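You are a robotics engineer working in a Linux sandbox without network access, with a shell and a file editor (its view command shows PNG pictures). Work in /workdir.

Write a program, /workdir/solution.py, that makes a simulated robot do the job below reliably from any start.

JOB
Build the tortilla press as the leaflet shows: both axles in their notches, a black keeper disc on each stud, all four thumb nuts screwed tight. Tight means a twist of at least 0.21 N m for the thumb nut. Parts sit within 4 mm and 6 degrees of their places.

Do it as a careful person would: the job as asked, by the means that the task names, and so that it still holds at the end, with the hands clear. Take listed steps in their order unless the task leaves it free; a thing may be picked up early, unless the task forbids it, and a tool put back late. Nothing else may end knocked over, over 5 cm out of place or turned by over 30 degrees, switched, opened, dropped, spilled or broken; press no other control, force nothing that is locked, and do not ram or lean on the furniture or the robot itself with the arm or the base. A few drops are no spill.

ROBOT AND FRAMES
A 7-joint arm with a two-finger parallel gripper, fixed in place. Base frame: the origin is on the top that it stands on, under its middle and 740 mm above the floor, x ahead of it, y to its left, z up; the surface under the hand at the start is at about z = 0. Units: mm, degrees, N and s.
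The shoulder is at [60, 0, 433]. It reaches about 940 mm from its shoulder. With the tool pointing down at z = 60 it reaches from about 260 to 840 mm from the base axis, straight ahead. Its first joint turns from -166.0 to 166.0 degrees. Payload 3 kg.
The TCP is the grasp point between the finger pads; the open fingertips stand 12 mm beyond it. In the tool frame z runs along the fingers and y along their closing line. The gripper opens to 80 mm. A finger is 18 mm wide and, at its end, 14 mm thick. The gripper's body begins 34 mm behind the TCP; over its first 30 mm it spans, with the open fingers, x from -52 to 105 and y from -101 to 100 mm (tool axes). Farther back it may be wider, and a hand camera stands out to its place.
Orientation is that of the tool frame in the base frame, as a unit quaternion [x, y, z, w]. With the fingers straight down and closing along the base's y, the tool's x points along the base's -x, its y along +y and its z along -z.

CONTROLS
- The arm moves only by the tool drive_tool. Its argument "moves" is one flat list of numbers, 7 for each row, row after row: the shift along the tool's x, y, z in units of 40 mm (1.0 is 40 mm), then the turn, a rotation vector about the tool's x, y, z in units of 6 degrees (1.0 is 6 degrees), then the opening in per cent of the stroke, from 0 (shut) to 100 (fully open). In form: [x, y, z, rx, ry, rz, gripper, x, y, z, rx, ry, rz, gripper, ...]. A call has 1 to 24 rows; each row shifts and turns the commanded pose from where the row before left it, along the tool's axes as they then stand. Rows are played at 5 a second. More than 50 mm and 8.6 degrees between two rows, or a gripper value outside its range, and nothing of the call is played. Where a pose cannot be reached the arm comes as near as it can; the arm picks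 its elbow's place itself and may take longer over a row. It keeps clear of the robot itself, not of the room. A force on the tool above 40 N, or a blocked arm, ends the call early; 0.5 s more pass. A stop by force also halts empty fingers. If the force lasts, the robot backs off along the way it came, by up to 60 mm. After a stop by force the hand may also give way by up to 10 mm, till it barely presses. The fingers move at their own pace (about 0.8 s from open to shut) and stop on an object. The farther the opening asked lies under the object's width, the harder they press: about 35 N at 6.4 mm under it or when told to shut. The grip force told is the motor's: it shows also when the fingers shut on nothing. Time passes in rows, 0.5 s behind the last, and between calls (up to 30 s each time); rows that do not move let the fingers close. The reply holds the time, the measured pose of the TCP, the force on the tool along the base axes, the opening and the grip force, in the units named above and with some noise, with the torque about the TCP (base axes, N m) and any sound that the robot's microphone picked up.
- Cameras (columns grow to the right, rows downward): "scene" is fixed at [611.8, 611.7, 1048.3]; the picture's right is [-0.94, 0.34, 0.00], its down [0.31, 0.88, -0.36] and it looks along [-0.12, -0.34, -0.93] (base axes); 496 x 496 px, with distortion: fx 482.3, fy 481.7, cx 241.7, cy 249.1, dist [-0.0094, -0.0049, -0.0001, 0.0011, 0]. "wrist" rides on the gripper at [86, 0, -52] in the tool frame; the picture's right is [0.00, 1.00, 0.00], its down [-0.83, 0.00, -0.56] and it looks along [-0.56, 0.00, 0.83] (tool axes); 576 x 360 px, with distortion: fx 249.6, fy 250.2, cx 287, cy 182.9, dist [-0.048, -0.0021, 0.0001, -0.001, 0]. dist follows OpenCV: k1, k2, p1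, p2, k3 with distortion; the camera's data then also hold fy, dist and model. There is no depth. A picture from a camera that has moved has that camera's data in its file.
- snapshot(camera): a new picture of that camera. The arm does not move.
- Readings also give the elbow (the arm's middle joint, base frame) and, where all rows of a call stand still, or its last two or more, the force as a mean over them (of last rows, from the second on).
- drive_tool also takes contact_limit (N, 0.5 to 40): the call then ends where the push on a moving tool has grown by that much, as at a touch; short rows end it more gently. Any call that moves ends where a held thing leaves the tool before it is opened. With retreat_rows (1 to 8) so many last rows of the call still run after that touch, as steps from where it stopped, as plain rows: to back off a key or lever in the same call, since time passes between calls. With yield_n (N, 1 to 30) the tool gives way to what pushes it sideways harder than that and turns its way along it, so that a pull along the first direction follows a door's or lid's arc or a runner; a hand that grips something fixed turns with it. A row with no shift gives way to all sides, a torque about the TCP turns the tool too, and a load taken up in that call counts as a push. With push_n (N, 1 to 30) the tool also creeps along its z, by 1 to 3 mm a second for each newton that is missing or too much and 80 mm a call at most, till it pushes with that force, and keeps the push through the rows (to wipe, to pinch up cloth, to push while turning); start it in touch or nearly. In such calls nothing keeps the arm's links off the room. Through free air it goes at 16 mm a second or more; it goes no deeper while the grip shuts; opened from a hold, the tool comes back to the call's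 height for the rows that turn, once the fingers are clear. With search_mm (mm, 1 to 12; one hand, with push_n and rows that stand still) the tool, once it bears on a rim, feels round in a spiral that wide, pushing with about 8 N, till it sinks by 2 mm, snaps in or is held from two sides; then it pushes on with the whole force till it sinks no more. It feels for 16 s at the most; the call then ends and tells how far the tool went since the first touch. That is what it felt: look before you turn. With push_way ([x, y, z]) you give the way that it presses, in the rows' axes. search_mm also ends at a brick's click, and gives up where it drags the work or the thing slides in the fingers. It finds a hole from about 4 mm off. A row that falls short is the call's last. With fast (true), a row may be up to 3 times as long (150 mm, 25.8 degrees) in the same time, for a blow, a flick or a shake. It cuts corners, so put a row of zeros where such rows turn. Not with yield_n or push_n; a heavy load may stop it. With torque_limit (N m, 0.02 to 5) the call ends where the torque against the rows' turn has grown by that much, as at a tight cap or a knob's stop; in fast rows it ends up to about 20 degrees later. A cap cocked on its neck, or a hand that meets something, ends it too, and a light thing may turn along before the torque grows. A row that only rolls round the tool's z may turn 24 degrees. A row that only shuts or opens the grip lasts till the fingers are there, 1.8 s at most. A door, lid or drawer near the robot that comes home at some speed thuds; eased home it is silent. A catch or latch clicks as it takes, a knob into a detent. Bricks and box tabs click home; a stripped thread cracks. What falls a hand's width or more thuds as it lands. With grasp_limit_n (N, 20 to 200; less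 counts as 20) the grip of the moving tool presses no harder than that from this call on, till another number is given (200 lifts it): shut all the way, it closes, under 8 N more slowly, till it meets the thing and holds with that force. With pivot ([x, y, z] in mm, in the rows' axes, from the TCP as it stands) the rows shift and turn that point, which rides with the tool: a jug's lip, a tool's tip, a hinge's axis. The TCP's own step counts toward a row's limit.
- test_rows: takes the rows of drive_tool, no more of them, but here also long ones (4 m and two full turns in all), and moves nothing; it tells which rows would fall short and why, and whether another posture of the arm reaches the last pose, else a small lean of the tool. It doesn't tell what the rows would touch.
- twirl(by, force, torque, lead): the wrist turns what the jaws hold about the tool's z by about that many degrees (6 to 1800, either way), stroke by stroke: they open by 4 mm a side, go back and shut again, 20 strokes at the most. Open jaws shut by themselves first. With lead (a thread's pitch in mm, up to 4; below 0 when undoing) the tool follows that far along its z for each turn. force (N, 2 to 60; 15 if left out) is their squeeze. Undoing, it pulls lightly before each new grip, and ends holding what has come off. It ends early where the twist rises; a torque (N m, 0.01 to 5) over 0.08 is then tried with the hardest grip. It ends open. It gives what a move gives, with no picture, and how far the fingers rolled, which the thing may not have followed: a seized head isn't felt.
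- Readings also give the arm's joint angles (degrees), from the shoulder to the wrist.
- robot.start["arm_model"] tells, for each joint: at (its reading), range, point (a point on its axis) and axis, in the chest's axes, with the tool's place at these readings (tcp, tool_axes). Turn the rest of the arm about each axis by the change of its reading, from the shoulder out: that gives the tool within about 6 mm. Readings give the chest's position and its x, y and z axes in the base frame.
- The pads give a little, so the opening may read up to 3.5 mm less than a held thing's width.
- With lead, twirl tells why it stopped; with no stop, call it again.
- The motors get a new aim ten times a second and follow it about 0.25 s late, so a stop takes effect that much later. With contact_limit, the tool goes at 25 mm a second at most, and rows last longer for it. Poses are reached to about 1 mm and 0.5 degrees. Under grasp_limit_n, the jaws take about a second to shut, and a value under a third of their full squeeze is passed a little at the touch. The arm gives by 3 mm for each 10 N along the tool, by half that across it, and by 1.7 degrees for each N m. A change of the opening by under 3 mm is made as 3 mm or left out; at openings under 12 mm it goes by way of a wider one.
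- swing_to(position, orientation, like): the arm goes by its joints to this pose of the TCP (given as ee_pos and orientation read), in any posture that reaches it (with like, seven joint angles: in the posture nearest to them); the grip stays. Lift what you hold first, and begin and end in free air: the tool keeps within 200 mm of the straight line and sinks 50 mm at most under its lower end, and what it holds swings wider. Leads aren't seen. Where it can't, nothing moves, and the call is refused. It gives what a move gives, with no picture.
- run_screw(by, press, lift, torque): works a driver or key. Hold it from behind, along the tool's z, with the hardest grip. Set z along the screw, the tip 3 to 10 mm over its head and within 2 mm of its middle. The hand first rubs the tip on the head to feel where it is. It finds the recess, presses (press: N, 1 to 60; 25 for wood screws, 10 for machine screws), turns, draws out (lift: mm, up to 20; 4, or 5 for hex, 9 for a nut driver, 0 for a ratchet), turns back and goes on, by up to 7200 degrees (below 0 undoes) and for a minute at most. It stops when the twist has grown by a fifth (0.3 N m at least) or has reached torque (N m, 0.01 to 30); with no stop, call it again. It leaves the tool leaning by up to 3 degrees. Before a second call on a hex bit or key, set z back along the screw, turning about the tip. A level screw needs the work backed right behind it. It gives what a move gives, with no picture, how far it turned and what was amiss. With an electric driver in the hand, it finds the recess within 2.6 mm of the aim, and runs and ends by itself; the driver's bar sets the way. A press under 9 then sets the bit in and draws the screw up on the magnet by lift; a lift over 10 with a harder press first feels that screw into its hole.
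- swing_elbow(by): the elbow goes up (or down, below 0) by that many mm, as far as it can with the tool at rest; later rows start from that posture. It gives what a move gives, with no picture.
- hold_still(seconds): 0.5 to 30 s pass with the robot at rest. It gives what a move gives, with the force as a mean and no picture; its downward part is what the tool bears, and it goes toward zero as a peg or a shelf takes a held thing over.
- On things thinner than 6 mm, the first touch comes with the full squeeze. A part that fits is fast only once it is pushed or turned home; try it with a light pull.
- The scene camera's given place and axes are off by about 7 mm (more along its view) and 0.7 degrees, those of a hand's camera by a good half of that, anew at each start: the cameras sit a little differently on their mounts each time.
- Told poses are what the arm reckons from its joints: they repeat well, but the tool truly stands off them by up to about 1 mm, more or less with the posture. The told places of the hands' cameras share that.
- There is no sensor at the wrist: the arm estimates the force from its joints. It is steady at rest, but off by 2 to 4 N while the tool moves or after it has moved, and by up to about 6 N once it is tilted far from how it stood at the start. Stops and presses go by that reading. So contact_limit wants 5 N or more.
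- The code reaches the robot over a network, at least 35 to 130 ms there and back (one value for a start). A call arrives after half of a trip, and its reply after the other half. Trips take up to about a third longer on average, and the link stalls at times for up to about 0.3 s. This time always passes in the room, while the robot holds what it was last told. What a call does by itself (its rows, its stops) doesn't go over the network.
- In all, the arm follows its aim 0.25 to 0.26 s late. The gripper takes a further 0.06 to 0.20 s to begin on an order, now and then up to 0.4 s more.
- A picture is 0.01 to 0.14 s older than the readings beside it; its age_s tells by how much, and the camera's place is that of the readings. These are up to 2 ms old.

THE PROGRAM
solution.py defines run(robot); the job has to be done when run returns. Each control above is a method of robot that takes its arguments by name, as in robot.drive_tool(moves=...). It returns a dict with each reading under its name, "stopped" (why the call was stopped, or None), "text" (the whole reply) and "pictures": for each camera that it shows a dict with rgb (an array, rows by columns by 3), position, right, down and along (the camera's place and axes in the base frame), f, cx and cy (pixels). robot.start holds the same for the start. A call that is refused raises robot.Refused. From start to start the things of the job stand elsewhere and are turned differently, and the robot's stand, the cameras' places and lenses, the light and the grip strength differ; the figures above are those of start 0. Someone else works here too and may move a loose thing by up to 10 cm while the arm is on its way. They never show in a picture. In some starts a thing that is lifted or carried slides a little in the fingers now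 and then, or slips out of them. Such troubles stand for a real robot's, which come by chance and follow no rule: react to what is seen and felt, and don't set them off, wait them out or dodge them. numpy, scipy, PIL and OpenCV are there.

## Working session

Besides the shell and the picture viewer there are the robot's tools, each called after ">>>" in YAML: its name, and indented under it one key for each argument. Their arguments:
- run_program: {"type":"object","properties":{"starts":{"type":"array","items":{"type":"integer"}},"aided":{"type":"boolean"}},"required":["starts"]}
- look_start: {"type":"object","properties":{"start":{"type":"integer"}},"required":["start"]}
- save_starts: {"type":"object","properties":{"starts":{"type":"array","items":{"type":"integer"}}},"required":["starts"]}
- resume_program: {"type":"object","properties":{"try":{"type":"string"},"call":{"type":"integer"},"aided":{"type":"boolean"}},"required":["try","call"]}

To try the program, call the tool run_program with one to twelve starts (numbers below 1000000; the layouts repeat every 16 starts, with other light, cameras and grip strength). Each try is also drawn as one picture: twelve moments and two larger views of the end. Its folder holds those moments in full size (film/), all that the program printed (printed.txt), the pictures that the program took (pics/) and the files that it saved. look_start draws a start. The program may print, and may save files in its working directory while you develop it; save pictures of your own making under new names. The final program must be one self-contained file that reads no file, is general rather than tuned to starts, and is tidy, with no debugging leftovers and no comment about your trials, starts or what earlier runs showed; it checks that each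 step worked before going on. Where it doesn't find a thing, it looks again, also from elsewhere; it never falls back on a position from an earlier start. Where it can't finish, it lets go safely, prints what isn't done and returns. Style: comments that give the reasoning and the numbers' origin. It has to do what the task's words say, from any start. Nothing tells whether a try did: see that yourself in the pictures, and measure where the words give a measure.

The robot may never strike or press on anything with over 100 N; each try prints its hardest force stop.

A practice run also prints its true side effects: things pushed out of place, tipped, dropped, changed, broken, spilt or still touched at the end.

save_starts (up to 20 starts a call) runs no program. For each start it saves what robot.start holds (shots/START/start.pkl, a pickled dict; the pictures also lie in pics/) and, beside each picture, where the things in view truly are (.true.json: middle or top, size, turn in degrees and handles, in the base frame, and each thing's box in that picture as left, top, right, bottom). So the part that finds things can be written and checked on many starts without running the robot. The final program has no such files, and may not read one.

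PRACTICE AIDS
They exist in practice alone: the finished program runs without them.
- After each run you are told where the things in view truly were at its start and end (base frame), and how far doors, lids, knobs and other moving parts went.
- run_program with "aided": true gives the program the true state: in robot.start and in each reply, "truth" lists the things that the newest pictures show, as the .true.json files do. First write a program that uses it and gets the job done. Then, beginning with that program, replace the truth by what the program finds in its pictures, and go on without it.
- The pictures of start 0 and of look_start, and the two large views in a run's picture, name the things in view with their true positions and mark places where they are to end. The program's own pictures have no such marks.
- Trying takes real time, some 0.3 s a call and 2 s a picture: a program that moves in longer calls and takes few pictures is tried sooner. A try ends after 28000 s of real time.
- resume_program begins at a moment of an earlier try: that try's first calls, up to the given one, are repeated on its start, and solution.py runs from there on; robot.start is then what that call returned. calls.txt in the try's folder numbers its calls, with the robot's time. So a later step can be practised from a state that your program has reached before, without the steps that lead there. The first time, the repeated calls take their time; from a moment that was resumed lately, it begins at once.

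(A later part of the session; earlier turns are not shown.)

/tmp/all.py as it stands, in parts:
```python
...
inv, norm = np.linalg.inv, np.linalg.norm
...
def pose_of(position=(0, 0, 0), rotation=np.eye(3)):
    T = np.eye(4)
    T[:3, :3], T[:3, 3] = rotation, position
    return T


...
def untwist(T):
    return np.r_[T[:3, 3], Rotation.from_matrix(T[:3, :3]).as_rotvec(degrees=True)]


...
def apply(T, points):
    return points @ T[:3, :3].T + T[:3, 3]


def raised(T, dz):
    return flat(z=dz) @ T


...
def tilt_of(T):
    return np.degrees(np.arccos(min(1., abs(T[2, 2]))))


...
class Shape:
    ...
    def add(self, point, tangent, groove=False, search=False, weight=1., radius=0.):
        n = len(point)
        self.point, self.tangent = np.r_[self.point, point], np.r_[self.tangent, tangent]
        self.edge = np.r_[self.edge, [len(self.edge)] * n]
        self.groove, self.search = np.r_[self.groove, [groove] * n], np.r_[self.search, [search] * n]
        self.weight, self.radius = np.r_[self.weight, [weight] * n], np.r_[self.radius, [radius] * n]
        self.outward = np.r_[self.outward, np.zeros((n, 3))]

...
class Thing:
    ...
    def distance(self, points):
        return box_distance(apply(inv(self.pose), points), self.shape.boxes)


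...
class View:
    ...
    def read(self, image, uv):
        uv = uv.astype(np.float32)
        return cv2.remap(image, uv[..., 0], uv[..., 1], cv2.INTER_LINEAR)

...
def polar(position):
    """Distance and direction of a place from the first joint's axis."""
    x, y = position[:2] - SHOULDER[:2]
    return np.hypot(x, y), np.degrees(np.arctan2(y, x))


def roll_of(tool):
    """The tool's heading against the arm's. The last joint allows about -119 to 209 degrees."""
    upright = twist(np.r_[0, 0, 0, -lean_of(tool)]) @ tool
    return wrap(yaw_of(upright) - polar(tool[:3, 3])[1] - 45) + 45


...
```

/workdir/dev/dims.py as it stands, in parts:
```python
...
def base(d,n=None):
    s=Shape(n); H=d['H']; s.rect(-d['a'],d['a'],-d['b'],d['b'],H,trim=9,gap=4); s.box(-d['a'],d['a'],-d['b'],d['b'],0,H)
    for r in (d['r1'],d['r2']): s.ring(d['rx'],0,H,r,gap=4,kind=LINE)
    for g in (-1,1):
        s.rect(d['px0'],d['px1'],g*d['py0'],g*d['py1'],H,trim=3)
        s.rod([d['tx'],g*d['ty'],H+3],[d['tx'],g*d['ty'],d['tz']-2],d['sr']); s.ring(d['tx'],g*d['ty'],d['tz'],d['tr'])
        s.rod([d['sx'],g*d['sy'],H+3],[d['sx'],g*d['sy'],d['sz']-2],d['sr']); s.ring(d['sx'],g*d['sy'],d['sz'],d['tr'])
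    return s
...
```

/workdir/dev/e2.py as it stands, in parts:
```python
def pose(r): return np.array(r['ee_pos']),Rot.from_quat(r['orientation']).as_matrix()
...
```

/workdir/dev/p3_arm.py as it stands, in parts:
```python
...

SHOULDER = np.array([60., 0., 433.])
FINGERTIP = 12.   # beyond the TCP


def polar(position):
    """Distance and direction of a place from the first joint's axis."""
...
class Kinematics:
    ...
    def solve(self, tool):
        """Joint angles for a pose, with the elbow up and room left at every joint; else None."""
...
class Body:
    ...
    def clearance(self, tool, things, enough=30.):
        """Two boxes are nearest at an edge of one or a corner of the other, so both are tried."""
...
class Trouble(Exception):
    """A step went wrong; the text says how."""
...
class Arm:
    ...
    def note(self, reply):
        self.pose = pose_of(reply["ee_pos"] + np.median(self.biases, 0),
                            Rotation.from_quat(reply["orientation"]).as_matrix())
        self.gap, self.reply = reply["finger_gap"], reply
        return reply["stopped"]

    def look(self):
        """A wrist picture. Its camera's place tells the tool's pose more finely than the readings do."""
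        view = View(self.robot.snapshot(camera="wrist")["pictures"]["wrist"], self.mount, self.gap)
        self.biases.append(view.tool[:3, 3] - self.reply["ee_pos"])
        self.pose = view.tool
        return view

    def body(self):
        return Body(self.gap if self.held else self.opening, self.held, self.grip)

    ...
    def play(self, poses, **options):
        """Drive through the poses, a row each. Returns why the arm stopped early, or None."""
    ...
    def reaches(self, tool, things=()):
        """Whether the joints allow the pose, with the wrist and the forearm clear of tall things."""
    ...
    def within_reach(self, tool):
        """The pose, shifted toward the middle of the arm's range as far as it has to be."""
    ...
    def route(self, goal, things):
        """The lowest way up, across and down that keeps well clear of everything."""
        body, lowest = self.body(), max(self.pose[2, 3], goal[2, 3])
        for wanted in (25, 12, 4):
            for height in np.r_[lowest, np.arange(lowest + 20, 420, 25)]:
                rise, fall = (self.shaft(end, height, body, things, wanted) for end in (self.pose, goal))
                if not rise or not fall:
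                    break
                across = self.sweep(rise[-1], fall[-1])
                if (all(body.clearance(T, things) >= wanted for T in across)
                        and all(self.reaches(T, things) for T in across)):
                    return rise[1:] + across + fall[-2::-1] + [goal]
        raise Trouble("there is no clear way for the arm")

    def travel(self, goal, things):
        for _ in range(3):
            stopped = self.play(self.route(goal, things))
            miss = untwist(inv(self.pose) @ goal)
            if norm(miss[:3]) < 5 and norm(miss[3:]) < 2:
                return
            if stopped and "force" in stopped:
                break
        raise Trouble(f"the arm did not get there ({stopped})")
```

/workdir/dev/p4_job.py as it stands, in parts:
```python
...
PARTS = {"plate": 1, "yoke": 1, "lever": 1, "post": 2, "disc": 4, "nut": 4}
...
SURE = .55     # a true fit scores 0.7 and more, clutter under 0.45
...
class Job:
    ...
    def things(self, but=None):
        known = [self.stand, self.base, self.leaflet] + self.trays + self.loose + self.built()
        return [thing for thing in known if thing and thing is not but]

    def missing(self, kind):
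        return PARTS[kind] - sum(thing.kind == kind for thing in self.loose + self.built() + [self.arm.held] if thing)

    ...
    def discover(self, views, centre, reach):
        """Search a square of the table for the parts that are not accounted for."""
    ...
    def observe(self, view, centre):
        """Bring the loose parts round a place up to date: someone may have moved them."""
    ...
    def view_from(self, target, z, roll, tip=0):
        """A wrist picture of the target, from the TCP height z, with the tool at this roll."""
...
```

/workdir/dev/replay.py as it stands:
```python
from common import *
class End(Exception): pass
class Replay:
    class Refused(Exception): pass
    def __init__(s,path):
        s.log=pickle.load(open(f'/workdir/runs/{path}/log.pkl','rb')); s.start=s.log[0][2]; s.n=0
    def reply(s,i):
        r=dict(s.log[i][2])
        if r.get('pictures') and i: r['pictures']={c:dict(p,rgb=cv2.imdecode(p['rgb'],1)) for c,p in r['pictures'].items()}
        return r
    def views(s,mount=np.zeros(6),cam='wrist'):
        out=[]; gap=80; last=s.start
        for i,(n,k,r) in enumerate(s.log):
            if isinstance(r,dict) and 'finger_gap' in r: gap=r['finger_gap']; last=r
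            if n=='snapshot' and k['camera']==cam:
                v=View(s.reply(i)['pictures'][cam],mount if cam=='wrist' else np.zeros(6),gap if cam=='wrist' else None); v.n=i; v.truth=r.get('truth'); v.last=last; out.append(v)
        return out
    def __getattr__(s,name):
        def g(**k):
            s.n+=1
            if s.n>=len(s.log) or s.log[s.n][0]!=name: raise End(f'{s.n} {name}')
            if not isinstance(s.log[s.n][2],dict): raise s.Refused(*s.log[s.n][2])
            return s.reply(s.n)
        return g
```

```bash
cd /workdir/dev; cat p4_job.py
```

```text
# -------------------------------------------------------------------------------------- the job

PARTS = {"plate": 1, "yoke": 1, "lever": 1, "post": 2, "disc": 4, "nut": 4}
WIDTH = {"yoke": 36., "plate": 26., "post": 32., "lever": 25., "disc": 40., "nut": 30.}
KEY_POINTS = {"yoke": [(0, -66, 0), (0, 66, 0)], "plate": [(-86, -53, 22), (-86, 53, 22)],
              "post": [(0, 7, 0), (0, 7, 64)], "lever": [(96, -31, 11), (96, 31, 11)],
              "disc": [(0, 0, 0)], "nut": [(0, 0, 0)]}
SURE = .55     # a true fit scores 0.7 and more, clutter under 0.45
SAFE_Z = 340.  # the fingers pass over the leaflet, the tallest thing here


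class Place:
    """Where a part belongs, in the base's frame, and how far above that it first meets anything."""

    def __init__(self, kind, name, x, y, z, entry, yaws=(0,)):
        self.kind, self.name, self.entry = kind, name, entry
        self.poses = [flat(x, y, z, yaw) for yaw in yaws]
        self.thing = None


def places():
    """The leaflet's steps 2 to 7. The posts' notches face each other; the lever lies on the bar."""
    studs = [(stud, f"{'tall' if stud in TALL_STUDS else 'short'} stud {i % 2 + 1}", z)
             for i, (stud, z) in enumerate(zip(SHORT_STUDS + TALL_STUDS, (62, 62, 96, 96)))]
    round_ = range(0, 360, 15)
    return ([Place("yoke", "hinge yoke", -104, 0, BASE_TOP, 47, (0, 180)),
             Place("plate", "top plate", -18, 0, BASE_TOP, 14),
             Place("post", "lever post 1", 104, -37, 32, 85, (180,)),
             Place("post", "lever post 2", 104, 37, 32, 85),
             Place("lever", "press lever", 8, 0, 80, 16)]
            + [Place("disc", f"keeper disc on {name}", *stud, z, STUD_TOP[stud] - z, round_)
               for stud, name, z in studs]
            + [Place("nut", f"thumb nut on {name}", *stud, z + 9, STUD_TOP[stud] - z - 9, round_)
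               for stud, name, z in studs])


def grasps(kind):
    """Ways to hold a part: the tool's pose in the part's frame, the width between the pads, a cost.

    The tool may tip about the closing line, which leaves the pads flat on the part.
    """
    if kind == "yoke":      # on a block; the bridge between them is too low
        spots = [(0, y, 18, yaw, 36, abs(y) / 20) for y in (-66, -44, 44, 66) for yaw in (90, -90)]
    elif kind == "plate":   # on the bar, near the centre of mass
        spots = [(8, y, 34.5, yaw, 26, abs(y) / 5) for y in (-24, -12, 0, 12, 24) for yaw in (90, -90)]
    elif kind == "post":    # high up, so that the stud comes through below the hand's body
        spots = ([(0, 2, 57, yaw, 32, 0) for yaw in (90, -90)] + [(0, 0, 57, yaw, 46, 3) for yaw in (0, 180)])
    elif kind == "lever":   # with one end under the camera, which tells where it is in the fingers
        spots = [(x, 0, 14, yaw, 25, cost) for x, yaw, cost in ((30, 180, 0), (-30, 0, 2), (-50, 0, 5))]
    else:
        spots = [(0, 0, 0, yaw, WIDTH[kind], 0) for yaw in range(0, 360, 15)]
    slants = (0, -5, 5, -10, 10, -15, 15, -20, 20, -25, 25) if kind == "plate" else (0,)
    for (x, y, z, yaw, width, cost), tip, slant in itertools.product(spots, (0, -10, 10, -20, 20, -30, 30), slants):
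        lowest = (FINGERTIP * np.cos(np.radians(tip)) + 9 * np.sin(np.radians(abs(tip)))
                  + (width / 2 + 14) * np.sin(np.radians(abs(slant))))
        floor = 21.5 if kind == "plate" else 1.2
        yield (flat(x, y, max(z, floor + lowest), yaw) @ DOWN @ twist([0, 0, 0, 0, tip, 0]),
               width, cost + abs(tip) / (2 if SHAPES[kind].drum else 4) + abs(slant) / 2, slant)


class Plan:
    def __init__(self, cost, thing, grasp, slant, width, opening):
        self.cost, self.thing, self.grasp = cost, thing, grasp
        self.slant, self.width, self.opening = slant, width, opening

    def tool(self):
        return self.thing.pose @ self.grasp @ twist([0, 0, 0, self.slant, 0, 0])


def refit(thing, views, others):
    """Fit a loose part as lying flat, or as tipped (on a tray's rim) where that is clearly better."""
    level = Thing(thing.kind, flat(*thing.position, yaw_of(thing.pose)))
    fit(level, views, LEVEL, others, (9, 6, 4, 3, 2, 1.5))
    fit(thing, views, ASKEW, others, (9, 6, 4, 3, 2, 1.5))
    if tilt_of(thing.pose) < 5 or thing.score < level.score + .03:
        thing.pose, thing.score = level.pose, level.score


def crowding(clearance):
    """The cost of coming near things: none from 14 mm on."""
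    return max(0., 14 - clearance) ** 2 / 10


class Job:
    def __init__(self, robot):
        self.robot, self.arm = robot, Arm(robot)
        self.stand = Thing("stand", np.eye(4))
        self.base = self.leaflet = None
        self.trays, self.loose = [], []
        self.places = places()

    # ---- what is known

    def built(self):
        return [place.thing for place in self.places if place.thing]

    def things(self, but=None):
        known = [self.stand, self.base, self.leaflet] + self.trays + self.loose + self.built()
        return [thing for thing in known if thing and thing is not but]

    def missing(self, kind):
        return PARTS[kind] - sum(thing.kind == kind for thing in self.loose + self.built() + [self.arm.held] if thing)

    def move_base(self, pose):
        for thing in self.built():
            thing.pose = pose @ inv(self.base.pose) @ thing.pose
        self.base.pose = pose

    def in_the_way(self, thing):
        """Whether a candidate stands in something known."""
        middle = apply(thing.pose, thing.shape.boxes.mean(1))
        return any(other.distance(middle).min() < 6 for other in self.things() if other.kind != "tray")

    def discover(self, views, centre, reach):
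        """Search a square of the table for the parts that are not accounted for."""
        survey = Survey(views, centre[:2] - reach, centre[:2] + reach, self.things())
        for kind in PARTS:
            if self.missing(kind) > 0:
                for thing in survey.find(kind, self.missing(kind) + 4):
                    if thing.score > SURE and self.missing(kind) > 0 and not self.in_the_way(thing):
                        self.loose.append(thing)
                        survey.others.append(thing)
                        survey.layers.clear()

    def observe(self, view, centre):
        """Bring the loose parts round a place up to date: someone may have moved them."""
        for thing in list(self.loose):
            top = apply(thing.pose, thing.shape.point[thing.shape.search])
            others = self.things(thing)
            if view.sees(top, others).mean() > .6 and view.grain(top).min() < 1.3:
                refit(thing, [view], others)
                if thing.score < SURE:
                    self.loose.remove(thing)
        self.discover([view], centre, 200)

    # ---- looking round

    def view_from(self, target, z, roll, tip=0):
        """A wrist picture of the target, from the TCP height z, with the tool at this roll."""
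        radius, direction = polar(target)
        tool = tool_at(radius, direction, z, roll, np.zeros(3)) @ twist([0, 0, 0, 0, tip, 0])
        ray = tool[:3, :3] @ CAMERA[:3, :3] @ [0, -.15, 1]  # a little above the picture's middle: no fingers
        eye = apply(tool, CAMERA[:3, 3])
        tool[:2, 3] += (target - eye - ray * (target[2] - eye[2]) / ray[2])[:2]
        self.arm.travel(self.arm.within_reach(tool), self.things())
        return self.arm.look()

    def scene_view(self):
        return View(self.robot.snapshot(camera="scene")["pictures"]["scene"])

    def find_base(self):
        """The scene camera says where to look; the wrist camera has to confirm it."""
        scene = self.scene_view()
        middle = scene.eye - scene.pose[:3, 2] * scene.eye[2] / scene.pose[2, 2]
        survey = Survey([scene], middle[:2] - 600, middle[:2] + 600, [self.stand])
        spots = [thing.position for thing in survey.find("base", 6, 0., (8, 5, 3, 2, 1.5))[:2]]
        spots += [middle] + [middle + 250 * heading(a) for a in range(0, 360, 90)]
        for spot in spots:
            view = self.view_from(spot, SAFE_Z, 0)
            found = Survey([view], spot[:2] - 300, spot[:2] + 300, [self.stand]).find("base", 3, 0., (6, 4, 3, 2, 1.5))
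            if found and found[0].score > SURE:
                self.base = found[0]
                return scene, view
        raise Trouble("the press base was not found")

    def calibrate(self, views):
        """Fit the base and the camera's mount together. The table is at z = 0 to about 1 mm."""
        self.base.pose = flat(*self.base.position[:2], 0, yaw_of(self.base.pose))
        self.arm.mount = fit(self.base, views, np.array([20, 20, .2, .02, .02, 20]), (),
                             (6, 5, 4, 3, 2, 1.5, 1.5), mount=self.arm.mount)

    def survey(self):
        arm = self.arm
        arm.fingers(80)
        arm.line(arm.within_reach(raised(arm.pose, max(0, SAFE_Z - arm.pose[2, 3]))))
        scene, view = self.find_base()
        centre = self.base.position.copy()
        views = [view] + [self.view_from(centre, SAFE_Z, roll) for roll in (90, 180, -90)]
        self.calibrate(views)
        around = Survey(views, centre[:2] - 600, centre[:2] + 600, self.things())
        leaflets = [thing for thing in around.find("leaflet", 8, 0., (8, 5, 3, 2, 1.5)) if thing.score > SURE]
        self.leaflet = leaflets[0] if leaflets else None
        # Nearer and tipped views tell the mount's shift from its turn.
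        views += [self.view_from(centre + [0, 0, BASE_TOP], 190, roll, tip)
                  for roll, tip in ((-90, 0), (0, 20), (90, -15), (180, 10))]
        self.calibrate(views)
        around = Survey(views, centre[:2] - 600, centre[:2] + 600, self.things())
        for tray in around.find("tray", 5, 0., (6, 4, 3, 2, 1.5)):
            if tray.score > SURE and all(norm(tray.position - other.position) > 280 for other in self.trays):
                self.trays.append(tray)
        for tray in sorted(self.trays, key=lambda tray: polar(tray.position)[0]):
            near = [self.view_from(tray.position, 300, roll) for roll in (90, 0)]
            fit(tray, near, LEVEL, self.things(tray))
            views += near
        self.trays = [tray for tray in self.trays if tray.score > SURE]
        self.discover(views, centre, 650)
        return views
```

```bash
cd /workdir/dev; cat p5_pick.py; cat hook.py build.py e3.py e4.py e5.py
```

```text
    # ---- taking a part

    def goal_cost(self, place, goal, width):
        """What speaks against letting go of a part with the tool at this pose; None if it can't be."""
        things = self.things()
        if not all(self.arm.reaches(T, things) for T in (goal, raised(goal, place.entry + 25))):
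            return None
        clearance = Body(width + 6).clearance(goal, things)
        return None if clearance < 0 else crowding(clearance) / 2 + abs(roll_of(goal) - 45) / 100

    def plan(self, thing, place):
        """The best way to take the thing to its place, or None."""
        others, best, goals = self.things(thing), None, {}
        bodies = {}
        for grasp, width, cost, slant in sorted(grasps(thing.kind), key=lambda option: option[2]):
            if best and cost > best.cost:
                break
            tool = thing.pose @ grasp @ twist([0, 0, 0, slant, 0, 0])
            if not self.arm.reaches(tool, others) or not self.arm.reaches(raised(tool, 25), others):
                continue
            opening = width / np.cos(np.radians(slant)) + 10 + abs(slant) / 3
            body = bodies.setdefault(opening, Body(opening)) if opening not in bodies else bodies[opening]
            clearance = min(body.clearance(tool @ flat(z=-back), others) for back in (0, 12, 30))
            cost += crowding(clearance)
            if clearance < 1 or (best and cost > best.cost):
                continue
            for pose in place.poses:
                goal = self.base.pose @ pose @ grasp
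                key = goal.round(1).tobytes()
                if key not in goals:
                    goals[key] = self.goal_cost(place, goal, width)
                if goals[key] is not None and (best is None or cost + goals[key] < best.cost):
                    best = Plan(cost + goals[key], thing, grasp, slant, width, opening)
        return best

    def take(self, plan):
        """Look at the part from near by, grasp it and lift it clear."""
        arm, thing = self.arm, plan.thing
        arm.opening = plan.opening
        arm.travel(arm.within_reach(plan.tool() @ flat(z=-75)), self.things())
        views = [arm.look()]
        before = thing.pose
        self.observe(views[0], thing.position)
        if thing not in self.loose or norm(thing.position - before[:3, 3]) > 8:
            raise Moved(f"the {thing.kind} is not where it was")
        depth = thing.shape.boxes[..., 2].max() - plan.grasp[2, 3] + FINGERTIP + 8
        arm.line(plan.tool() @ flat(z=-depth), 12, 1)
        views.append(arm.look())
        refit(thing, views, self.things(thing))
        print('  take', thing.kind, thing.position, round(yaw_of(thing.pose), 1), 'score %.2f' % thing.score, 'tilt %.1f' % tilt_of(thing.pose))
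        if thing.score < SURE:
            raise Moved(f"the {thing.kind} is not where it was")
        tool = plan.tool()
        arm.settle(tool @ flat(z=-depth), within=.7)
        stopped = arm.line(tool, 4, 1, contact_limit=8)
        if stopped:
            arm.line(tool @ flat(z=-depth), 8)
            raise Trouble(f"the fingers met something on the way to the {thing.kind}")
        print('  at', untwist(inv(tool) @ arm.pose), arm.reply['force'])
        arm.fingers(0)
        print('  gap', arm.gap, arm.reply['gripper_force'], arm.reply['force'], untwist(inv(tool) @ arm.pose))
        if not -4.5 < arm.gap - plan.width < 2 + abs(plan.slant) / 2:
            arm.fingers(plan.opening)
            arm.line(tool @ flat(z=-depth), 8)
            raise Trouble(f"the fingers missed the {thing.kind}")
        self.loose.remove(thing)
        miss = untwist(inv(tool) @ arm.pose) * [1, 0, 1, 0, 1, 0]   # the pads square the part up in the rest
        arm.held, arm.grip = thing, inv(plan.grasp @ twist(miss))
        arm.line(raised(arm.pose, 25), 6, 1)
        print('  lifted', arm.gap, arm.reply['force'], arm.reply['ft_torque'])

    # ---- putting it in its place

    def measure_grip(self, view):
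        """Fit the held part. Flat pads leave it free only to slide on them and to turn about their axis."""
        arm, thing = self.arm, self.arm.held
        rivals = [Thing(thing.kind, arm.pose @ arm.grip) for _ in range(2)]
        for rival, reaches in zip(rivals, ((4, 3, 2, 1.5, 1.5), (16, 12, 8, 6, 4, 3, 2, 1.5, 1.5))):
            fit(rival, [view], np.array([5, .5, 5, 1, 8, 1]), (), reaches, frame=inv(arm.grip))
        best = max(rivals, key=lambda rival: rival.score + .02 * (rival is rivals[0]))
        print('  grip', untwist(inv(arm.pose) @ best.pose @ inv(arm.grip)).round(2).tolist(), '%.2f %.2f' % (rivals[0].score, rivals[1].score))
        thing.pose, thing.score = best.pose, best.score
        if best.score > .4:
            arm.grip = inv(arm.pose) @ best.pose

    def measure_base(self, view):
        """The arm is up to 1 mm off its told pose, so the base is fitted anew from where it now stands."""
        seen = Thing("base", self.base.pose)
        fit(seen, [view], np.array([2, 2, .7, .05, .05, 1]), self.built() + [t for t in [self.arm.held] if t], (5, 3, 2, 1.5, 1.5))
        print('  base', untwist(inv(self.base.pose) @ seen.pose).round(2).tolist(), '%.2f' % seen.score)
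        if seen.score > .4:
            self.move_base(seen.pose)

    def aim(self, place, pose):
        return self.base.pose @ pose @ inv(self.arm.grip)

    def bring(self, place):
        """Carry the held part to just over its place and line it up there. Returns its pose to be."""
        arm, thing = self.arm, self.arm.held
        self.measure_grip(arm.look())
        costs = [self.goal_cost(place, self.aim(place, pose), arm.gap + 2) for pose in place.poses]
        if all(cost is None for cost in costs):
            raise Trouble(f"the {thing.kind} is held so that it can't be put in place")
        pose = place.poses[np.argmin([np.inf if cost is None else cost for cost in costs])]
        arm.travel(raised(self.aim(place, pose), place.entry + 20), self.things())
        arm.play([arm.pose])
        view = arm.look()
        self.measure_grip(view)
        self.measure_base(view)
        over = raised(self.aim(place, pose), place.entry + 3)
        arm.line(over, 6, 1)
        arm.settle(over, apply(arm.grip, np.array(KEY_POINTS[thing.kind], float)))
        print('  over', untwist(inv(over) @ arm.pose).round(2).tolist())
        view = arm.look()
        self.measure_grip(view)
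        return pose

    def lower(self, place, pose):
        arm = self.arm
        goal = self.aim(place, pose)
        height = lambda: arm.pose[2, 3] - goal[2, 3]
        start = raised(arm.pose, -height())
        heights = np.r_[np.arange(height() - 1, place.entry - 5, -1.), np.arange(place.entry - 5, 6, -3.), np.arange(6, -3.1, -1.)]
        stopped = arm.play([raised(start, h) for h in heights], contact_limit=8)
        print('  lowered to %.1f' % height(), untwist(inv(goal) @ arm.pose).round(2).tolist(), arm.reply['force'], bool(stopped))
        if place.kind == 'post':
            for k in range(3):
                if height() < 1.: break
                axis = self.base.pose @ pose @ flat(0, 7, 0)
                here = arm.pose
                way = [axis @ flat(x, y, 0, yaw) @ inv(axis) @ here for x, y, yaw in ((0, 0, 0), (0, 0, 1), (0, 0, 2), (0, 0, 1), (0, 0, 0), (0, 0, -1), (0, 0, -2), (0, 0, -1), (0, 0, 0),
                       (1, 0, 0), (1, 1, 0), (0, 1, 0), (-1, 1, 0), (-1, 0, 0), (-1, -1, 0), (0, -1, 0), (1, -1, 0), (0, 0, 0))]
                for part in (way[:9], way[9:]):
                    st = arm.play([raised(T, arm.pose[2, 3] - T[2, 3]) for T in part], push_n=6, push_way=(-arm.pose[2, :3]).tolist())
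                    print('  wiggled to %.1f' % height(), untwist(inv(goal) @ arm.pose).round(2).tolist(), arm.reply['force'], st)
        return height()

    def let_go(self, place, pose):
        arm, thing = self.arm, self.arm.held
        arm.held = None
        arm.fingers(min(80, arm.gap + 10))
        arm.line(arm.pose @ flat(z=-25), 8)
        arm.line(raised(arm.pose, 45), 20, 1)
        thing.pose = self.base.pose @ pose
        view = arm.look()
        seen = Thing(thing.kind, thing.pose)
        fit(seen, [view], np.array([3, 3, 3, 3, 3, 3]), self.things(), (5, 3, 2, 1.5, 1.5))
        print('  placed', untwist(inv(thing.pose) @ seen.pose).round(2).tolist(), '%.2f' % seen.score)
        place.thing = thing

    def step(self, place):
        print(place.name)
        for attempt in range(4):
            plans = [plan for thing in self.loose if thing.kind == place.kind for plan in [self.plan(thing, place)] if plan]
            plan = min(plans, key=lambda plan: plan.cost)
            print('  plan cost %.1f slant %d' % (plan.cost, plan.slant), untwist(plan.grasp @ inv(DOWN)))
            try:
                self.take(plan)
                break
            except Moved as e:
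                print(e)
        pose = self.bring(place)
        _mark(self)
        if place.kind == 'nut': return pose
        self.lower(place, pose)
        self.let_go(place, pose)


import pickle as _pk, time as _tm
class _Rec:
    def __init__(s,robot): s._r=robot; s.start=dict(robot.start,**_MODEL); _fill(s,robot); s.Refused=robot.Refused; s.log=[('start',{},robot.start)]; s.n=_N0; s.states={}
    def __getattr__(s,name):
        f=getattr(s._r,name)
        def g(**k):
            try: r=f(**k)
            except s.Refused as e:
                s.log.append((name,k,e.args)); raise
            s.n+=1; q=dict(r)
            if q.get('pictures'): q['pictures']={c:dict(p,rgb=cv2.imencode('.png',p['rgb'])[1]) for c,p in q['pictures'].items()}
            s.log.append((name,k,q))
            if r.get('stopped') and not s.__dict__.get('quiet'): print(f'   [{s.n}] {name} stopped:',r['stopped'][:90])
            return r
        return g
    def save(s): _pk.dump(s.log,open('log.pkl','wb')); _pk.dump((s.states,s.start['arm_model'],s.start['chest position']),open('states.pkl','wb'))
np.set_printoptions(suppress=True,precision=1,linewidth=160)
def _dump(job):
    f=lambda t: None if t is None else (t.kind,t.pose.tolist(),t.score)
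    a=job.arm
    return dict(base=f(job.base),leaflet=f(job.leaflet),trays=[f(t) for t in job.trays],loose=[f(t) for t in job.loose],built=[f(p.thing) for p in job.places],
        mount=a.mount.tolist(),bias=np.median(a.biases,0).tolist(),opening=a.opening,held=f(a.held),grip=None if a.grip is None else a.grip.tolist())
def _load(job,d):
    f=lambda t: None if t is None else Thing(t[0],np.array(t[1]),t[2])
    job.base,job.leaflet,job.trays,job.loose=f(d['base']),f(d['leaflet']),[f(t) for t in d['trays']],[f(t) for t in d['loose']]
    for p,t in zip(job.places,d['built']): p.thing=f(t)
    a=job.arm; a.biases=[np.array(d.get('bias',[-.7,0,0]))]*9; a.note(a.reply); a.mount=np.array(d['mount']); a.opening=d['opening']; a.held=f(d['held']); a.grip=None if d['grip'] is None else np.array(d['grip'])
def _mark(job):
    r=job.robot; r.states[r.n]=_dump(job); print(f'[{r.n}]',end=' ')

def _fill(s,robot):
    if _STATE:
        if 'ee_pos' not in s.start: s.start.update(robot.hold_still(seconds=.5))
        if not s.start.get('pictures',{}).get('wrist'): s.start['pictures']=robot.snapshot(camera='wrist')['pictures']
import sys,glob,pickle
src=''.join(open(f).read() for f in sorted(glob.glob('/workdir/dev/p[0-9]_*.py')))
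st,n0,model=None,0,{}
if len(sys.argv)>2:
    states,am,cp=pickle.load(open(f'/workdir/runs/{sys.argv[2]}/states.pkl','rb')); n0=int(sys.argv[3]); st=states[n0]; model={'arm_model':am,'chest position':cp}
src+=f'\n_STATE={st!r}\n_N0={n0}\n_MODEL={model!r}\n'.replace('np.float64','float')+open('/workdir/dev/hook.py').read()+open('/workdir/dev/'+sys.argv[1]).read()
open('/workdir/solution.py','w').write(src)
def run(robot):
    rec=_Rec(robot)
    try:
        job=Job(rec); job.survey(); _mark(job)
        print('mount',np.round(job.arm.mount,1).tolist(),'missing',{k:job.missing(k) for k in PARTS if job.missing(k)},'trays',len(job.trays),'leaflet',job.leaflet and round(job.leaflet.score,2))
    finally: rec.save()
def run(robot):
    rec=_Rec(robot)
    try:
        job=Job(rec)
        if _STATE: _load(job,_STATE)
        else: job.survey()
        for place in job.places:
            if place.thing: continue
            _mark(job); job.step(place)
            if place.kind=='nut': _mark(job); break
    finally: rec.save()
def run(robot):
    rec=_Rec(robot); rec.quiet=True
    try:
        job=Job(rec); _load(job,_STATE); arm=job.arm; place=job.places[2]; pose=place.poses[0]
        goal=job.aim(place,pose); axis=job.base.pose@pose@flat(0,7,0)
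        h=lambda: arm.pose[2,3]-goal[2,3]
        arm.line(raised(goal,8),2,1,contact_limit=10); print('h',h())
        off=lambda x,y,yaw,z: axis@flat(x,y,z,yaw)@inv(axis)
        def err():
            e=untwist(inv(axis)@arm.pose@inv(goal)@axis); return f'[{e[0]:.1f} {e[1]:.1f} {e[5]:.1f}]'
        def dither(r0,r1,turns,ya,n=24):
            here=arm.pose; t=np.linspace(0,1,n); r=r0+(r1-r0)*t
            way=[off(r[k]*np.cos(2*np.pi*turns*t[k]),r[k]*np.sin(2*np.pi*turns*t[k]),ya*(0,1,0,-1)[k%4],0)@here for k in range(1,n)]+[here]
            return way
        rng=np.random.default_rng(1)
        out=[]
        def rock(amp,ya,d,per):
            here=arm.pose; t=np.arange(1,25)/24
            return [off(*(amp*np.sin(2*np.pi*x*24/per)*heading(d+90*x))[:2],ya*np.sin(2*np.pi*x),0)@here for x in t]
        for name,ya,rr,push in ((8,2,2.2,4),(8,2,3,4)):
            for e in ((1.,0,0),(1.,-.7,0),(-1.5,0,0),(0,1.2,0),(0,-1.2,0),(-1,1,2.),(0.7,-.7,-1.5),(0,0,-1),(0,0,0)):
                T=off(*e,7)@goal
                arm.line(T,3,1)
                arm.play([raised(arm.pose,-k) for k in np.arange(.7,8,.7)],contact_limit=6); hs=[h()]; e0=err()
                for k in range(6):
                    if h()<1.5: break
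                    F=np.array(arm.reply['force'])*[.2,.2,0]
                    arm.play([flat(*F)@T for T in rock(rr,ya,-45+70*k,name)],push_n=push); hs.append(h())
                print(rr,e0,np.array(hs),err(),np.array(arm.reply['force']))
                arm.play([raised(arm.pose,7-h())])
        v=arm.look(); job.measure_grip(v); job.measure_base(v)
    finally: rec.save()
```

View /workdir/start0/pics/000_scene.png

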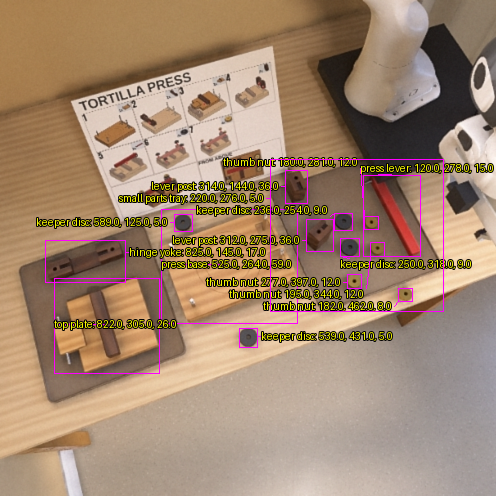

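```bash
cd /workdir; ls runs; cat dev/common.py dev/replay.py dev/f1.py dev/sheet.py; cat shots/3/pics/000_scene.true.json | head -c 1500
```

```text
002_start8
003_start0
004_start12
005_start13
006_start0
007_start0
008_start0
009_start0
010_start0
011_start0
012_start0
013_start0
014_start0
015_start0
016_start0
017_start1
017_start2
017_start3
017_start4
017_start5
017_start6
017_start7
017_start8
import sys,os,pickle,json,glob,time
sys.path.insert(0,'/workdir/dev')
from sheet import *
open('/tmp/all.py','w').write(''.join(open(f).read() for f in sorted(glob.glob('/workdir/dev/p[0-9]_*.py'))))
exec(compile(open('/tmp/all.py').read(),'/tmp/all.py','exec'))
np.set_printoptions(suppress=True,precision=1,linewidth=160)
def truth(s):
    th=json.load(open(f'/workdir/shots/{s}/pics/000_scene.true.json'))['things']+json.load(open(f'/workdir/shots/{s}/pics/000_wrist.true.json'))['things']
    out=[]
    for t in th:
        k=t['name'].split()[-1]
        if k in SHAPES and not any(o.kind==k and norm(o.position[:2]-t['centre'][:2])<1 for o in out): out.append(Thing(k,flat(*t['centre'][:2],t['foot_top_z'][0],t['yaw'])))
    return out
def overlay(view,things,scale=1,mask=False,others=()):
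    im=cv2.resize(view.rgb,None,fx=scale,fy=scale,interpolation=cv2.INTER_CUBIC)
    if mask:
        m=cv2.resize(view.free,None,fx=scale,fy=scale,interpolation=0); cv2.drawContours(im,cv2.findContours(m,cv2.RETR_LIST,1)[0],-1,(255,0,255),1)
    for t in things:
        i,uv,n,st=view.edges(t,[o for o in list(things)+list(others) if o is not t],1.5)
        p=view.project(apply(t.pose,t.shape.outline(apply(inv(t.pose),view.eye))[0][i]))
        for u,q,w in zip(p,uv,st): cv2.circle(im,tuple(np.round((u+.5)*scale-.5).astype(int)),int(scale>2.5),(0,255,255) if w>.3 and norm(u-q)<.8 else (255,0,0),-1)
    return im
from common import *
class End(Exception): pass
class Replay:
    class Refused(Exception): pass
        s.log=pickle.load(open(f'/workdir/runs/{path}/log.pkl','rb')); s.start=s.log[0][2]; s.n=0
    def reply(s,i):
        r=dict(s.log[i][2])
        if r.get('pictures') and i: r['pictures']={c:dict(p,rgb=cv2.imdecode(p['rgb'],1)) for c,p in r['pictures'].items()}
        return r
    def views(s,mount=np.zeros(6),cam='wrist'):
        out=[]; gap=80; last=s.start
        for i,(n,k,r) in enumerate(s.log):
            if isinstance(r,dict) and 'finger_gap' in r: gap=r['finger_gap']; last=r
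            if n=='snapshot' and k['camera']==cam:
                v=View(s.reply(i)['pictures'][cam],mount if cam=='wrist' else np.zeros(6),gap if cam=='wrist' else None); v.n=i; v.truth=r.get('truth'); v.last=last; out.append(v)
        return out
    def __getattr__(s,name):
        def g(**k):
            s.n+=1
            if s.n>=len(s.log) or s.log[s.n][0]!=name: raise End(f'{s.n} {name}')
            if not isinstance(s.log[s.n][2],dict): raise s.Refused(*s.log[s.n][2])
            return s.reply(s.n)
        return g
from common import *
class R: pass
def fakejob(s):
    r=R(); r.start=pickle.load(open(f'/workdir/shots/{s}/start.pkl','rb')); job=Job(r)
    for t in truth(s):
        if t.kind=='base': job.base=t
        elif t.kind=='leaflet': job.leaflet=t
        elif t.kind=='tray': job.trays.append(t)
        else: job.loose.append(t)
    return job
if __name__=='__main__':
  for s in map(int,sys.argv[1:]):
    job=fakejob(s); out=[]; t0=time.time()
    for place in job.places:
        cands=[t for t in job.loose if t.kind==place.kind]
        plans=[p for t in cands for p in [job.plan(t,place)] if p]
        if not plans:
            out.append(f'**{place.kind} none {[t.position.round().astype(int).tolist() for t in cands]}**')
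            if cands: job.loose.remove(cands[0])
        else:
            p=min(plans,key=lambda p:p.cost); job.loose.remove(p.thing)
            c=Body(p.opening).clearance(p.tool(),job.things())
            out.append(f'{place.kind}{p.cost:.0f}'+(f'(c{c:.0f})' if c<6 else '')+(f't{tilt_of(p.grasp):.0f}' if tilt_of(p.grasp)>1 else '')+(f's{p.slant}' if p.slant else ''))
        place.thing=Thing(place.kind,job.base.pose@place.poses[0])
    print(s,'leaflet' if job.leaflet else 'NOLEAF',len(job.trays),' '.join(out),'%.0fs'%(time.time()-t0),flush=True)
import cv2,numpy as np
def sheet(ims,cols,path='/tmp/a.png',scale=1):
    ims=[cv2.resize(i,None,fx=scale,fy=scale,interpolation=cv2.INTER_CUBIC) if scale!=1 else i for i in ims]
    h=max(i.shape[0] for i in ims); w=max(i.shape[1] for i in ims)
    ims=[cv2.copyMakeBorder(i,0,h-i.shape[0],0,w-i.shape[1],0) for i in ims]
    while len(ims)%cols: ims.append(np.zeros_like(ims[0]))
    cv2.imwrite(path,np.vstack([np.hstack(ims[i:i+cols]) for i in range(0,len(ims),cols)])[:,:,::-1])
{"time_s": 0.0, "things": [{"name": "press base", "centre": [536.0, 328.0, 59.0], "size": [256.0, 180.0, 117.0], "yaw": 180.0, "tilt": 0, "foot_top_z": [0.0, 117.0], "box": [138, 194, 260, 309]}, {"name": "hinge yoke", "centre": [836.0, 209.0, 17.0], "size": [36.0, 168.0, 26.0], "yaw": -89.0, "tilt": 0, "foot_top_z": [4.0, 30.0], "box": [36, 276, 108, 339]}, {"name": "top plate", "centre": [834.0, 369.0, 26.0], "size": [196.0, 160.0, 44.0], "yaw": -179.0, "tilt": 0, "foot_top_z": [4.0, 48.0], "box": [69, 296, 179, 393]}, {"name": "lever post", "centre": [579.0, 191.0, 32.0], "size": [32.0, 46.0, 64.0], "yaw": 146.0, "tilt": 0, "foot_top_z": [0.0, 64.0], "box": [141, 218, 159, 249]}, {"name": "lever post", "centre": [235.0, 241.0, 36.0], "size": [32.0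, 46.0, 64.0], "yaw": -83.0, "tilt": 0, "foot_top_z": [4.0, 68.0], "box": [241, 158, 258, 187]}, {"name": "press lever", "centre": [118.0, 325.0, 15.0], "size": [216.0, 63.0, 22.0], "yaw": -90.0, "tilt": 0, "foot_top_z": [4.0, 26.0], "box": [263, 152, 329, 190]}, {"name": "keeper disc", "centre": [296.0, 506.0, 5.0], "size": [40.0, 40.0, 9.0], "yaw": -154.0, "tilt": 0, "foot_top_z": [0.0, 9.0], "box": [305, 229, 321, 242]}, {"name": "keeper disc", "centre": [248.0, 294.0, 9.0], "size": [40.0, 40.0, 9.0], "yaw": -180.0, "tilt": 0, "foot_top_z": [4.0, 13.0], "box": [254, 185, 268, 196]}, {"name": "keeper disc", "centre": [342.0, 439.0, 9.0], "size": [40.0, 40.0, 9.0], "yaw": -4.0, "tilt": 0, "foot_top_z": [4.0, 13.0], "box": [275, 2
```

```bash
cd /workdir/dev; cat > s20.py <<'E'
from replay import *
for run in sys.argv[1:]:
    R=Replay(run); print(run, R.start['joint angles'], R.start['ee_pos'])
    for i,(n,k,r) in enumerate(R.log):
        if isinstance(r,dict) and 'joint angles' in r:
            T=pose_of(r['ee_pos'],Rotation.from_quat(r['orientation']).as_matrix())
            print(i,n,len(k.get('moves',[]))//7,np.round(r['joint angles']).astype(int).tolist(),np.round(polar(T[:3,3])),round(T[2,3]),'roll',round(roll_of(T)),'tilt',round(tilt_of(T)),(r.get('stopped') or '')[:50])
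E
python s20.py 017_start4 017_start5; python - <<'E'
import pickle
s=pickle.load(open('/workdir/shots/4/start.pkl','rb')); print(s['arm_model']['range'])
E
```

```text
017_start4 [124.9, 12.5, -28.6, 124.5, 8.5, 44.7, 90.8] [-5.4, 552.9, 303.6]
0 start 0 [125, 12, -29, 124, 8, 45, 91] [557.  97.] 304 roll -97 tilt 0 
1 drive_tool 2 [125, 12, -29, 124, 8, 45, 91] [557.  97.] 304 roll -97 tilt 0 
2 drive_tool 2 [125, 9, -29, 123, 6, 50, 93] [557.  97.] 340 roll -97 tilt 0 
4 drive_tool 20 [93, -17, -56, 144, -19, 48, 14] [447.  38.] 340 roll 0 tilt 0 
6 drive_tool 16 [136, -24, -106, 123, -29, 54, -81] [553.  27.] 340 roll 101 tilt 0 
8 drive_tool 16 [162, -49, -108, 98, -50, 71, -151] [649.  38.] 339 roll 180 tilt 0 
10 drive_tool 24 [161, -33, -110, 114, -37, 60, 10] [591.  45.] 340 roll 14 tilt 0 
11 drive_tool 18 [163, -18, -111, 123, -22, 52, 116] [553.  49.] 340 roll -101 tilt 0 
13 drive_tool 10 [164, -32, -125, 126, -40, 42, 118] [542.  40.] 221 roll -91 tilt 1 
14 drive_tool 4 [164, -32, -125, 126, -40, 42, 118] [542.  40.] 222 roll -91 tilt 1 
15 drive_tool 4 [164, -32, -125, 127, -40, 41, 119] [542.  40.] 224 roll -91 tilt 0 
017_start5 [12.6, -9.1, -20.4, 152.9, -5.4, 35.8, -3.2] [470.0, -50.8, 286.8]
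0 start 0 [13, -9, -20, 153, -5, 36, -3] [413.  -7.] 287 roll 7 tilt 0 
1 drive_tool 2 [13, -9, -20, 153, -5, 36, -3] [413.  -7.] 287 roll 7 tilt 0 
2 drive_tool 2 [12, -16, -19, 150, -8, 46, -2] [413.  -7.] 340 roll 7 tilt 0 
4 drive_tool 12 [30, -10, 0, 144, 0, 46, 1] [447.  30.] 340 roll 0 tilt 0 
6 drive_tool 17 [26, 6, -6, 125, 1, 49, -102] [548.  20.] 340 roll 101 tilt 0 
8 drive_tool 16 [26, 21, 5, 103, -2, 56, -179] [642.  31.] 341 roll 180 tilt 0 
10 drive_tool 24 [47, 12, -10, 117, 3, 51, -17] [587.  38.] 341 roll 14 tilt 0 
11 drive_tool 18 [56, 6, -15, 125, 2, 49, 100] [549.  42.] 340 roll -101 tilt 0 
13 drive_tool 10 [52, 23, -18, 129, 15, 29, 81] [538.  33.] 189 roll -92 tilt 0 
15 drive_tool 17 [33, 35, -2, 103, 1, 62, -1] [579.  31.] 190 roll 0 tilt 20 
17 drive_tool 17 [1, 25, 21, 127, 10, 33, -110] [541.  25.] 190 roll 97 tilt 15 
19 drive_tool 17 [6, 21, 22, 138, -28, 14, -159] [525.  31.] 190 roll 180 tilt 10 
21 drive_tool 15 [10, -32, 40, 165, 30, 44, -125] [331.  45.] 300 roll 104 tilt 0 
23 drive_tool 16 [15, -48, 54, 169, 47, 55, -34] [298.  59.] 300 roll 0 tilt 0 
25 drive_tool 24 [-3, 66, 41, 42, -38, 81, -86] [796.  13.] 302 roll 96 tilt 0 
26 drive_tool 2 [-3, 66, 41, 42, -38, 81, -85] [796.  13.] 302 roll 96 tilt 0 
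28 drive_tool 16 [-5, 46, 34, 77, -27, 65, 13] [733.  19.] 300 roll 0 tilt 0 
[[-164.0, 164.0], [-99.0, 99.0], [-164.0, 164.0], [6.0, 174.0], [-164.0, 164.0], [-33.0, 179.0], [-209.0, 119.0]]
```

```bash
cd /workdir; python - <<'E'
import json,glob
seen=set()
for f in sorted(glob.glob('shots/*/pics/000_*.true.json')):
    for t in json.load(open(f))['things']:
        if t['name'] not in seen: seen.add(t['name']); print({k:v for k,v in t.items() if k!='box'})
E
cat runs/016_start0/printed.txt | tail -30; ls runs/016_start0; cat dev/e6.py dev/e7.py
```

```text
{'name': 'press base', 'centre': [525.0, 264.0, 59.0], 'size': [256.0, 180.0, 117.0], 'yaw': -178.0, 'tilt': 0, 'foot_top_z': [0.0, 117.0]}
{'name': 'hinge yoke', 'centre': [825.0, 145.0, 17.0], 'size': [36.0, 168.0, 26.0], 'yaw': -89.0, 'tilt': 0, 'foot_top_z': [4.0, 30.0]}
{'name': 'top plate', 'centre': [822.0, 305.0, 26.0], 'size': [196.0, 160.0, 44.0], 'yaw': -179.0, 'tilt': 0, 'foot_top_z': [4.0, 48.0]}
{'name': 'lever post', 'centre': [314.0, 144.0, 36.0], 'size': [32.0, 46.0, 64.0], 'yaw': -180.0, 'tilt': 0, 'foot_top_z': [4.0, 68.0]}
{'name': 'press lever', 'centre': [120.0, 278.0, 15.0], 'size': [216.0, 63.0, 22.0], 'yaw': -90.0, 'tilt': 0, 'foot_top_z': [4.0, 26.0]}
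{'name': 'keeper disc', 'centre': [589.0, 125.0, 5.0], 'size': [40.0, 40.0, 9.0], 'yaw': -22.0, 'tilt': 0, 'foot_top_z': [0.0, 9.0]}
{'name': 'thumb nut', 'centre': [277.0, 397.0, 12.0], 'size': [30.0, 30.0, 15.0], 'yaw': 47.0, 'tilt': 0, 'foot_top_z': [4.0, 19.0]}
{'name': 'small parts tray', 'centre': [220.0, 276.0, 5.0], 'size': [300.0, 320.0, 9.0], 'yaw': -180.0, 'tilt': 0, 'foot_top_z': [0.0, 9.0]}
{'name': 'tortilla press leaflet', 'centre': [501.0, 88.0, 133.0], 'size': [420.0, 193.0, 265.0], 'yaw': 179.0, 'tilt': 0, 'foot_top_z': [0.0, 265.0]}
{'name': 'large parts tray', 'centre': [794.0, 322.0, 5.0], 'size': [300.0, 320.0, 9.0], 'yaw': -178.0, 'tilt': 0, 'foot_top_z': [0.0, 9.0]}
-58,1:>72  -50,-1:45  -42,-1:45  -34,0:45  -27,-1:44  -19,-1:36  20,1:37  27,0:>63  35,0:>65  44,0:>76  55,0:>72  65,1:73  75,1:60  85,0:54  96,0:49  105,0:58  112,-0:>88  -42,13:44  -42,24:>77  -42,-25:>64  -42,34:>72  87,15:52  86,22:>88  86,30:>88  87,-29:>88  55,18:>72  1,41:34  -1,70:34  0,97:37  0,106:>88  20,70:35  27,69:>88  36,70:>88  -28,71:>84  20,99:45
calls.txt
film
film.png
log.pkl
pics
printed.txt
solution.py
states.pkl
def run(robot):
    rec=_Rec(robot)
    try:
        job=Job(rec); _load(job,_STATE); arm=job.arm; place=job.places[9]; arm.held=None; arm.opening=44.8
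        axis=job.base.pose@place.poses[0]
        T=flat(*axis[:2,3],71+12+3.5,yaw_of(arm.pose))@DOWN
        arm.line(T,2,1); arm.settle(T); arm.look(); arm.fingers(0)
        def show(tag):
            t=[t for t in arm.reply.get('truth',[]) if t['name']=='thumb nut' and t['centre'][2]>40]
            return f"{yaw_of(arm.pose):.0f}/{t[0]['yaw'] if t else 0:.0f}:{arm.reply['ft_torque'][2]:.2f}"
        print(show(''),arm.gap)
        for d,n in ((-4,12),(3,22)):
            out=[]
            for k in range(n):
                arm.play([arm.pose@flat(yaw=d)]); out.append(show(''))
                if abs(arm.reply['ft_torque'][2])>.9: break
            print(' '.join(out))
        arm.fingers(45); print(show(''))
    finally: rec.save()
def run(robot):
    rec=_Rec(robot); rec.quiet=True
    try:
        job=Job(rec); _load(job,_STATE); arm=job.arm; arm.opening=0
        B=job.base.pose; stud=apply(B,np.array([104,-44,117.])); other=apply(B,np.array([104,44,117.]))
        pts=[(x,0) for x in (-58,-50,-42,-34,-27,-19,19,27,35,45,55,65,75,85,95,103,111)]+[(-42,14),(-42,24),(-42,-24),(-42,34),(86,14),(86,22),(86,30),(86,-30),(55,18),(0,40),(0,70),(0,95),(0,106),(20,70),(28,70),(36,70),(-28,70),(20,98)]
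        out=[]
        for (x,y) in pts:
            best=None
            for yaw in range(-90,200,10):
                T=flat(yaw=35+yaw)@DOWN; T[:3,3]=stud-T[:3,:3]@[x,y,-28]
                o=apply(inv(T),other)
                d=min(box_distance(np.array([[o[0],o[1],0]]),np.array([[[-56,-108,-9],[56,108,9]],[[0,-30,-9],[110,30,9]]]))[0],20)
                if d<8 or not arm.reaches(T): continue
                depth=0
                body=Body(0)
                while depth<60 and body.clearance(raised(T,-depth-4),job.loose+job.trays)>8 and job.base.distance(apply(raised(T,-depth-4),body.points[body.points[:,2]>-30])).min()>2 and T[2,3]-depth>28: depth+=4
                sc=depth-abs(wrap(yaw_of(T)-yaw_of(arm.pose)))/15
                if best is None or sc>best[0]: best=(sc,T,depth)
            if best is None: out.append(f'{x},{y}:?'); continue
            _,T,depth=best
            arm.play(arm.sweep(arm.pose,raised(T,60))+arm.sweep(raised(T,60),T,15)+[T])
            st=arm.play([raised(arm.pose,-k) for k in np.arange(2,depth+.1,2)],contact_limit=6)
            p=apply(inv(arm.pose),stud)
            out.append(f'{p[0]:.0f},{p[1]:.0f}:{"" if st else ">"}{-p[2]:.0f}')
            arm.line(raised(T,60))
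        print('  '.join(out))
    finally: rec.save()
```

```bash
cd /workdir/dev; python - <<'E'
import re
s=open('p3_arm.py').read()
s=s.replace('''SHOULDER = np.array([60., 0., 433.])
FINGERTIP = 12.   # beyond the TCP
''','''SHOULDER = np.array([60., 0., 433.])
FINGERTIP = 12.   # beyond the TCP
SAFE_Z = 340.     # the fingers pass over the leaflet, the tallest thing here
LOOSE_TOP = 75.   # no loose part stands higher, so a way above this is safe from those that were moved
''')
s=s.replace('''        body, lowest = self.body(), max(self.pose[2, 3], goal[2, 3])
        for wanted in (25, 12, 4):
''','''        body, lowest = self.body(), max(self.pose[2, 3], goal[2, 3])
        if norm((goal - self.pose)[:2, 3]) > 30:
            lowest = max(lowest, *(T[2, 3] + LOOSE_TOP - apply(T, body.points)[:, 2].min() for T in (self.pose, goal)))
        for wanted in (25, 12, 4):
''')
s=s[:s.index('    def travel(self')]+'''    def untangle(self, things):
        """The arm's own choice of posture drifts toward the joints' stops; swing it back, high up."""
        top = self.within_reach(raised(self.pose, max(0, SAFE_Z + 40 - self.pose[2, 3])))
        self.play(self.route(top, things))
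        joints = self.kinematics.solve(top)
        if joints is not None:
            self.note(self.robot.swing_to(position=top[:3, 3].tolist(), like=joints.tolist(),
                                          orientation=Rotation.from_matrix(top[:3, :3]).as_quat().tolist()))
            print('  untangled', np.round(self.reply['joint angles']).tolist())  #D

    def travel(self, goal, things):
        for attempt in range(3):
            if attempt == 2 or abs(self.reply["joint angles"][2]) > (70 if self.held else 35):
                self.untangle(things)
            stopped = self.play(self.route(goal, things))
            miss = untwist(inv(self.pose) @ goal)
            if norm(miss[:3]) < 5 and norm(miss[3:]) < 2:
                return
            if stopped and "force" in stopped:
                break
        raise Trouble(f"the arm did not get there ({stopped})")

'''
open('p3_arm.py','w').write(s)
s=open('p4_job.py').read()
s=s.replace('''SAFE_Z = 340.  # the fingers pass over the leaflet, the tallest thing here
''','')
s=s.replace('''        self.arm.travel(self.arm.within_reach(tool), self.things())
        return self.arm.look()
''','''        tool, body = self.arm.within_reach(tool), self.arm.body()
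        while tool[2, 3] < SAFE_Z and not (body.clearance(tool, self.things()) > 20
                                           and self.arm.reaches(tool, self.things())):
            tool = self.arm.within_reach(raised(tool, 25))
        self.arm.travel(tool, self.things())
        return self.arm.look()

    def search(self, around):
        """Look over the table for the parts that are not accounted for, outward from a place."""
        spots = [self.base.position + [x, y, 0] for x in range(-600, 601, 200) for y in range(-600, 601, 200)]
        spots = [spot for spot in spots if 180 < polar(spot)[0] < 950 and norm(spot - self.base.position) < 650
                 and all(thing.distance(spot[None] + [0, 0, 50])[0] > 0 for thing in (self.stand, self.leaflet) if thing)]
        for roll in (0, 100):   # from another side, what was hidden or glaring shows
            for spot in sorted(spots + list(around), key=lambda spot: norm(spot - around, axis=1).min()):
                if not any(self.missing(kind) for kind in PARTS):
                    return
                self.observe(self.view_from(spot, 200, roll), spot)
                print('  searched', spot.round().tolist(), {k: self.missing(k) for k in PARTS if self.missing(k)})  #D
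''')
s=s.replace('''            if tray.score > SURE and all(norm(tray.position - other.position) > 280 for other in self.trays):
''','''            if tray.score > SURE and all(norm(tray.position - other.position) > 200 + 80 * (other.kind == "tray")
                                         for other in self.trays + [self.base]):
''')
s=s.replace('''        self.discover(views, centre, 650)
        return views
''','''        self.discover(views, centre, 650)
        self.search(np.array([thing.position * [1, 1, 0] for thing in self.trays + [self.base]]))
''')
open('p4_job.py','w').write(s)
E
python build.py e3.py
```

```text
(no output)
```

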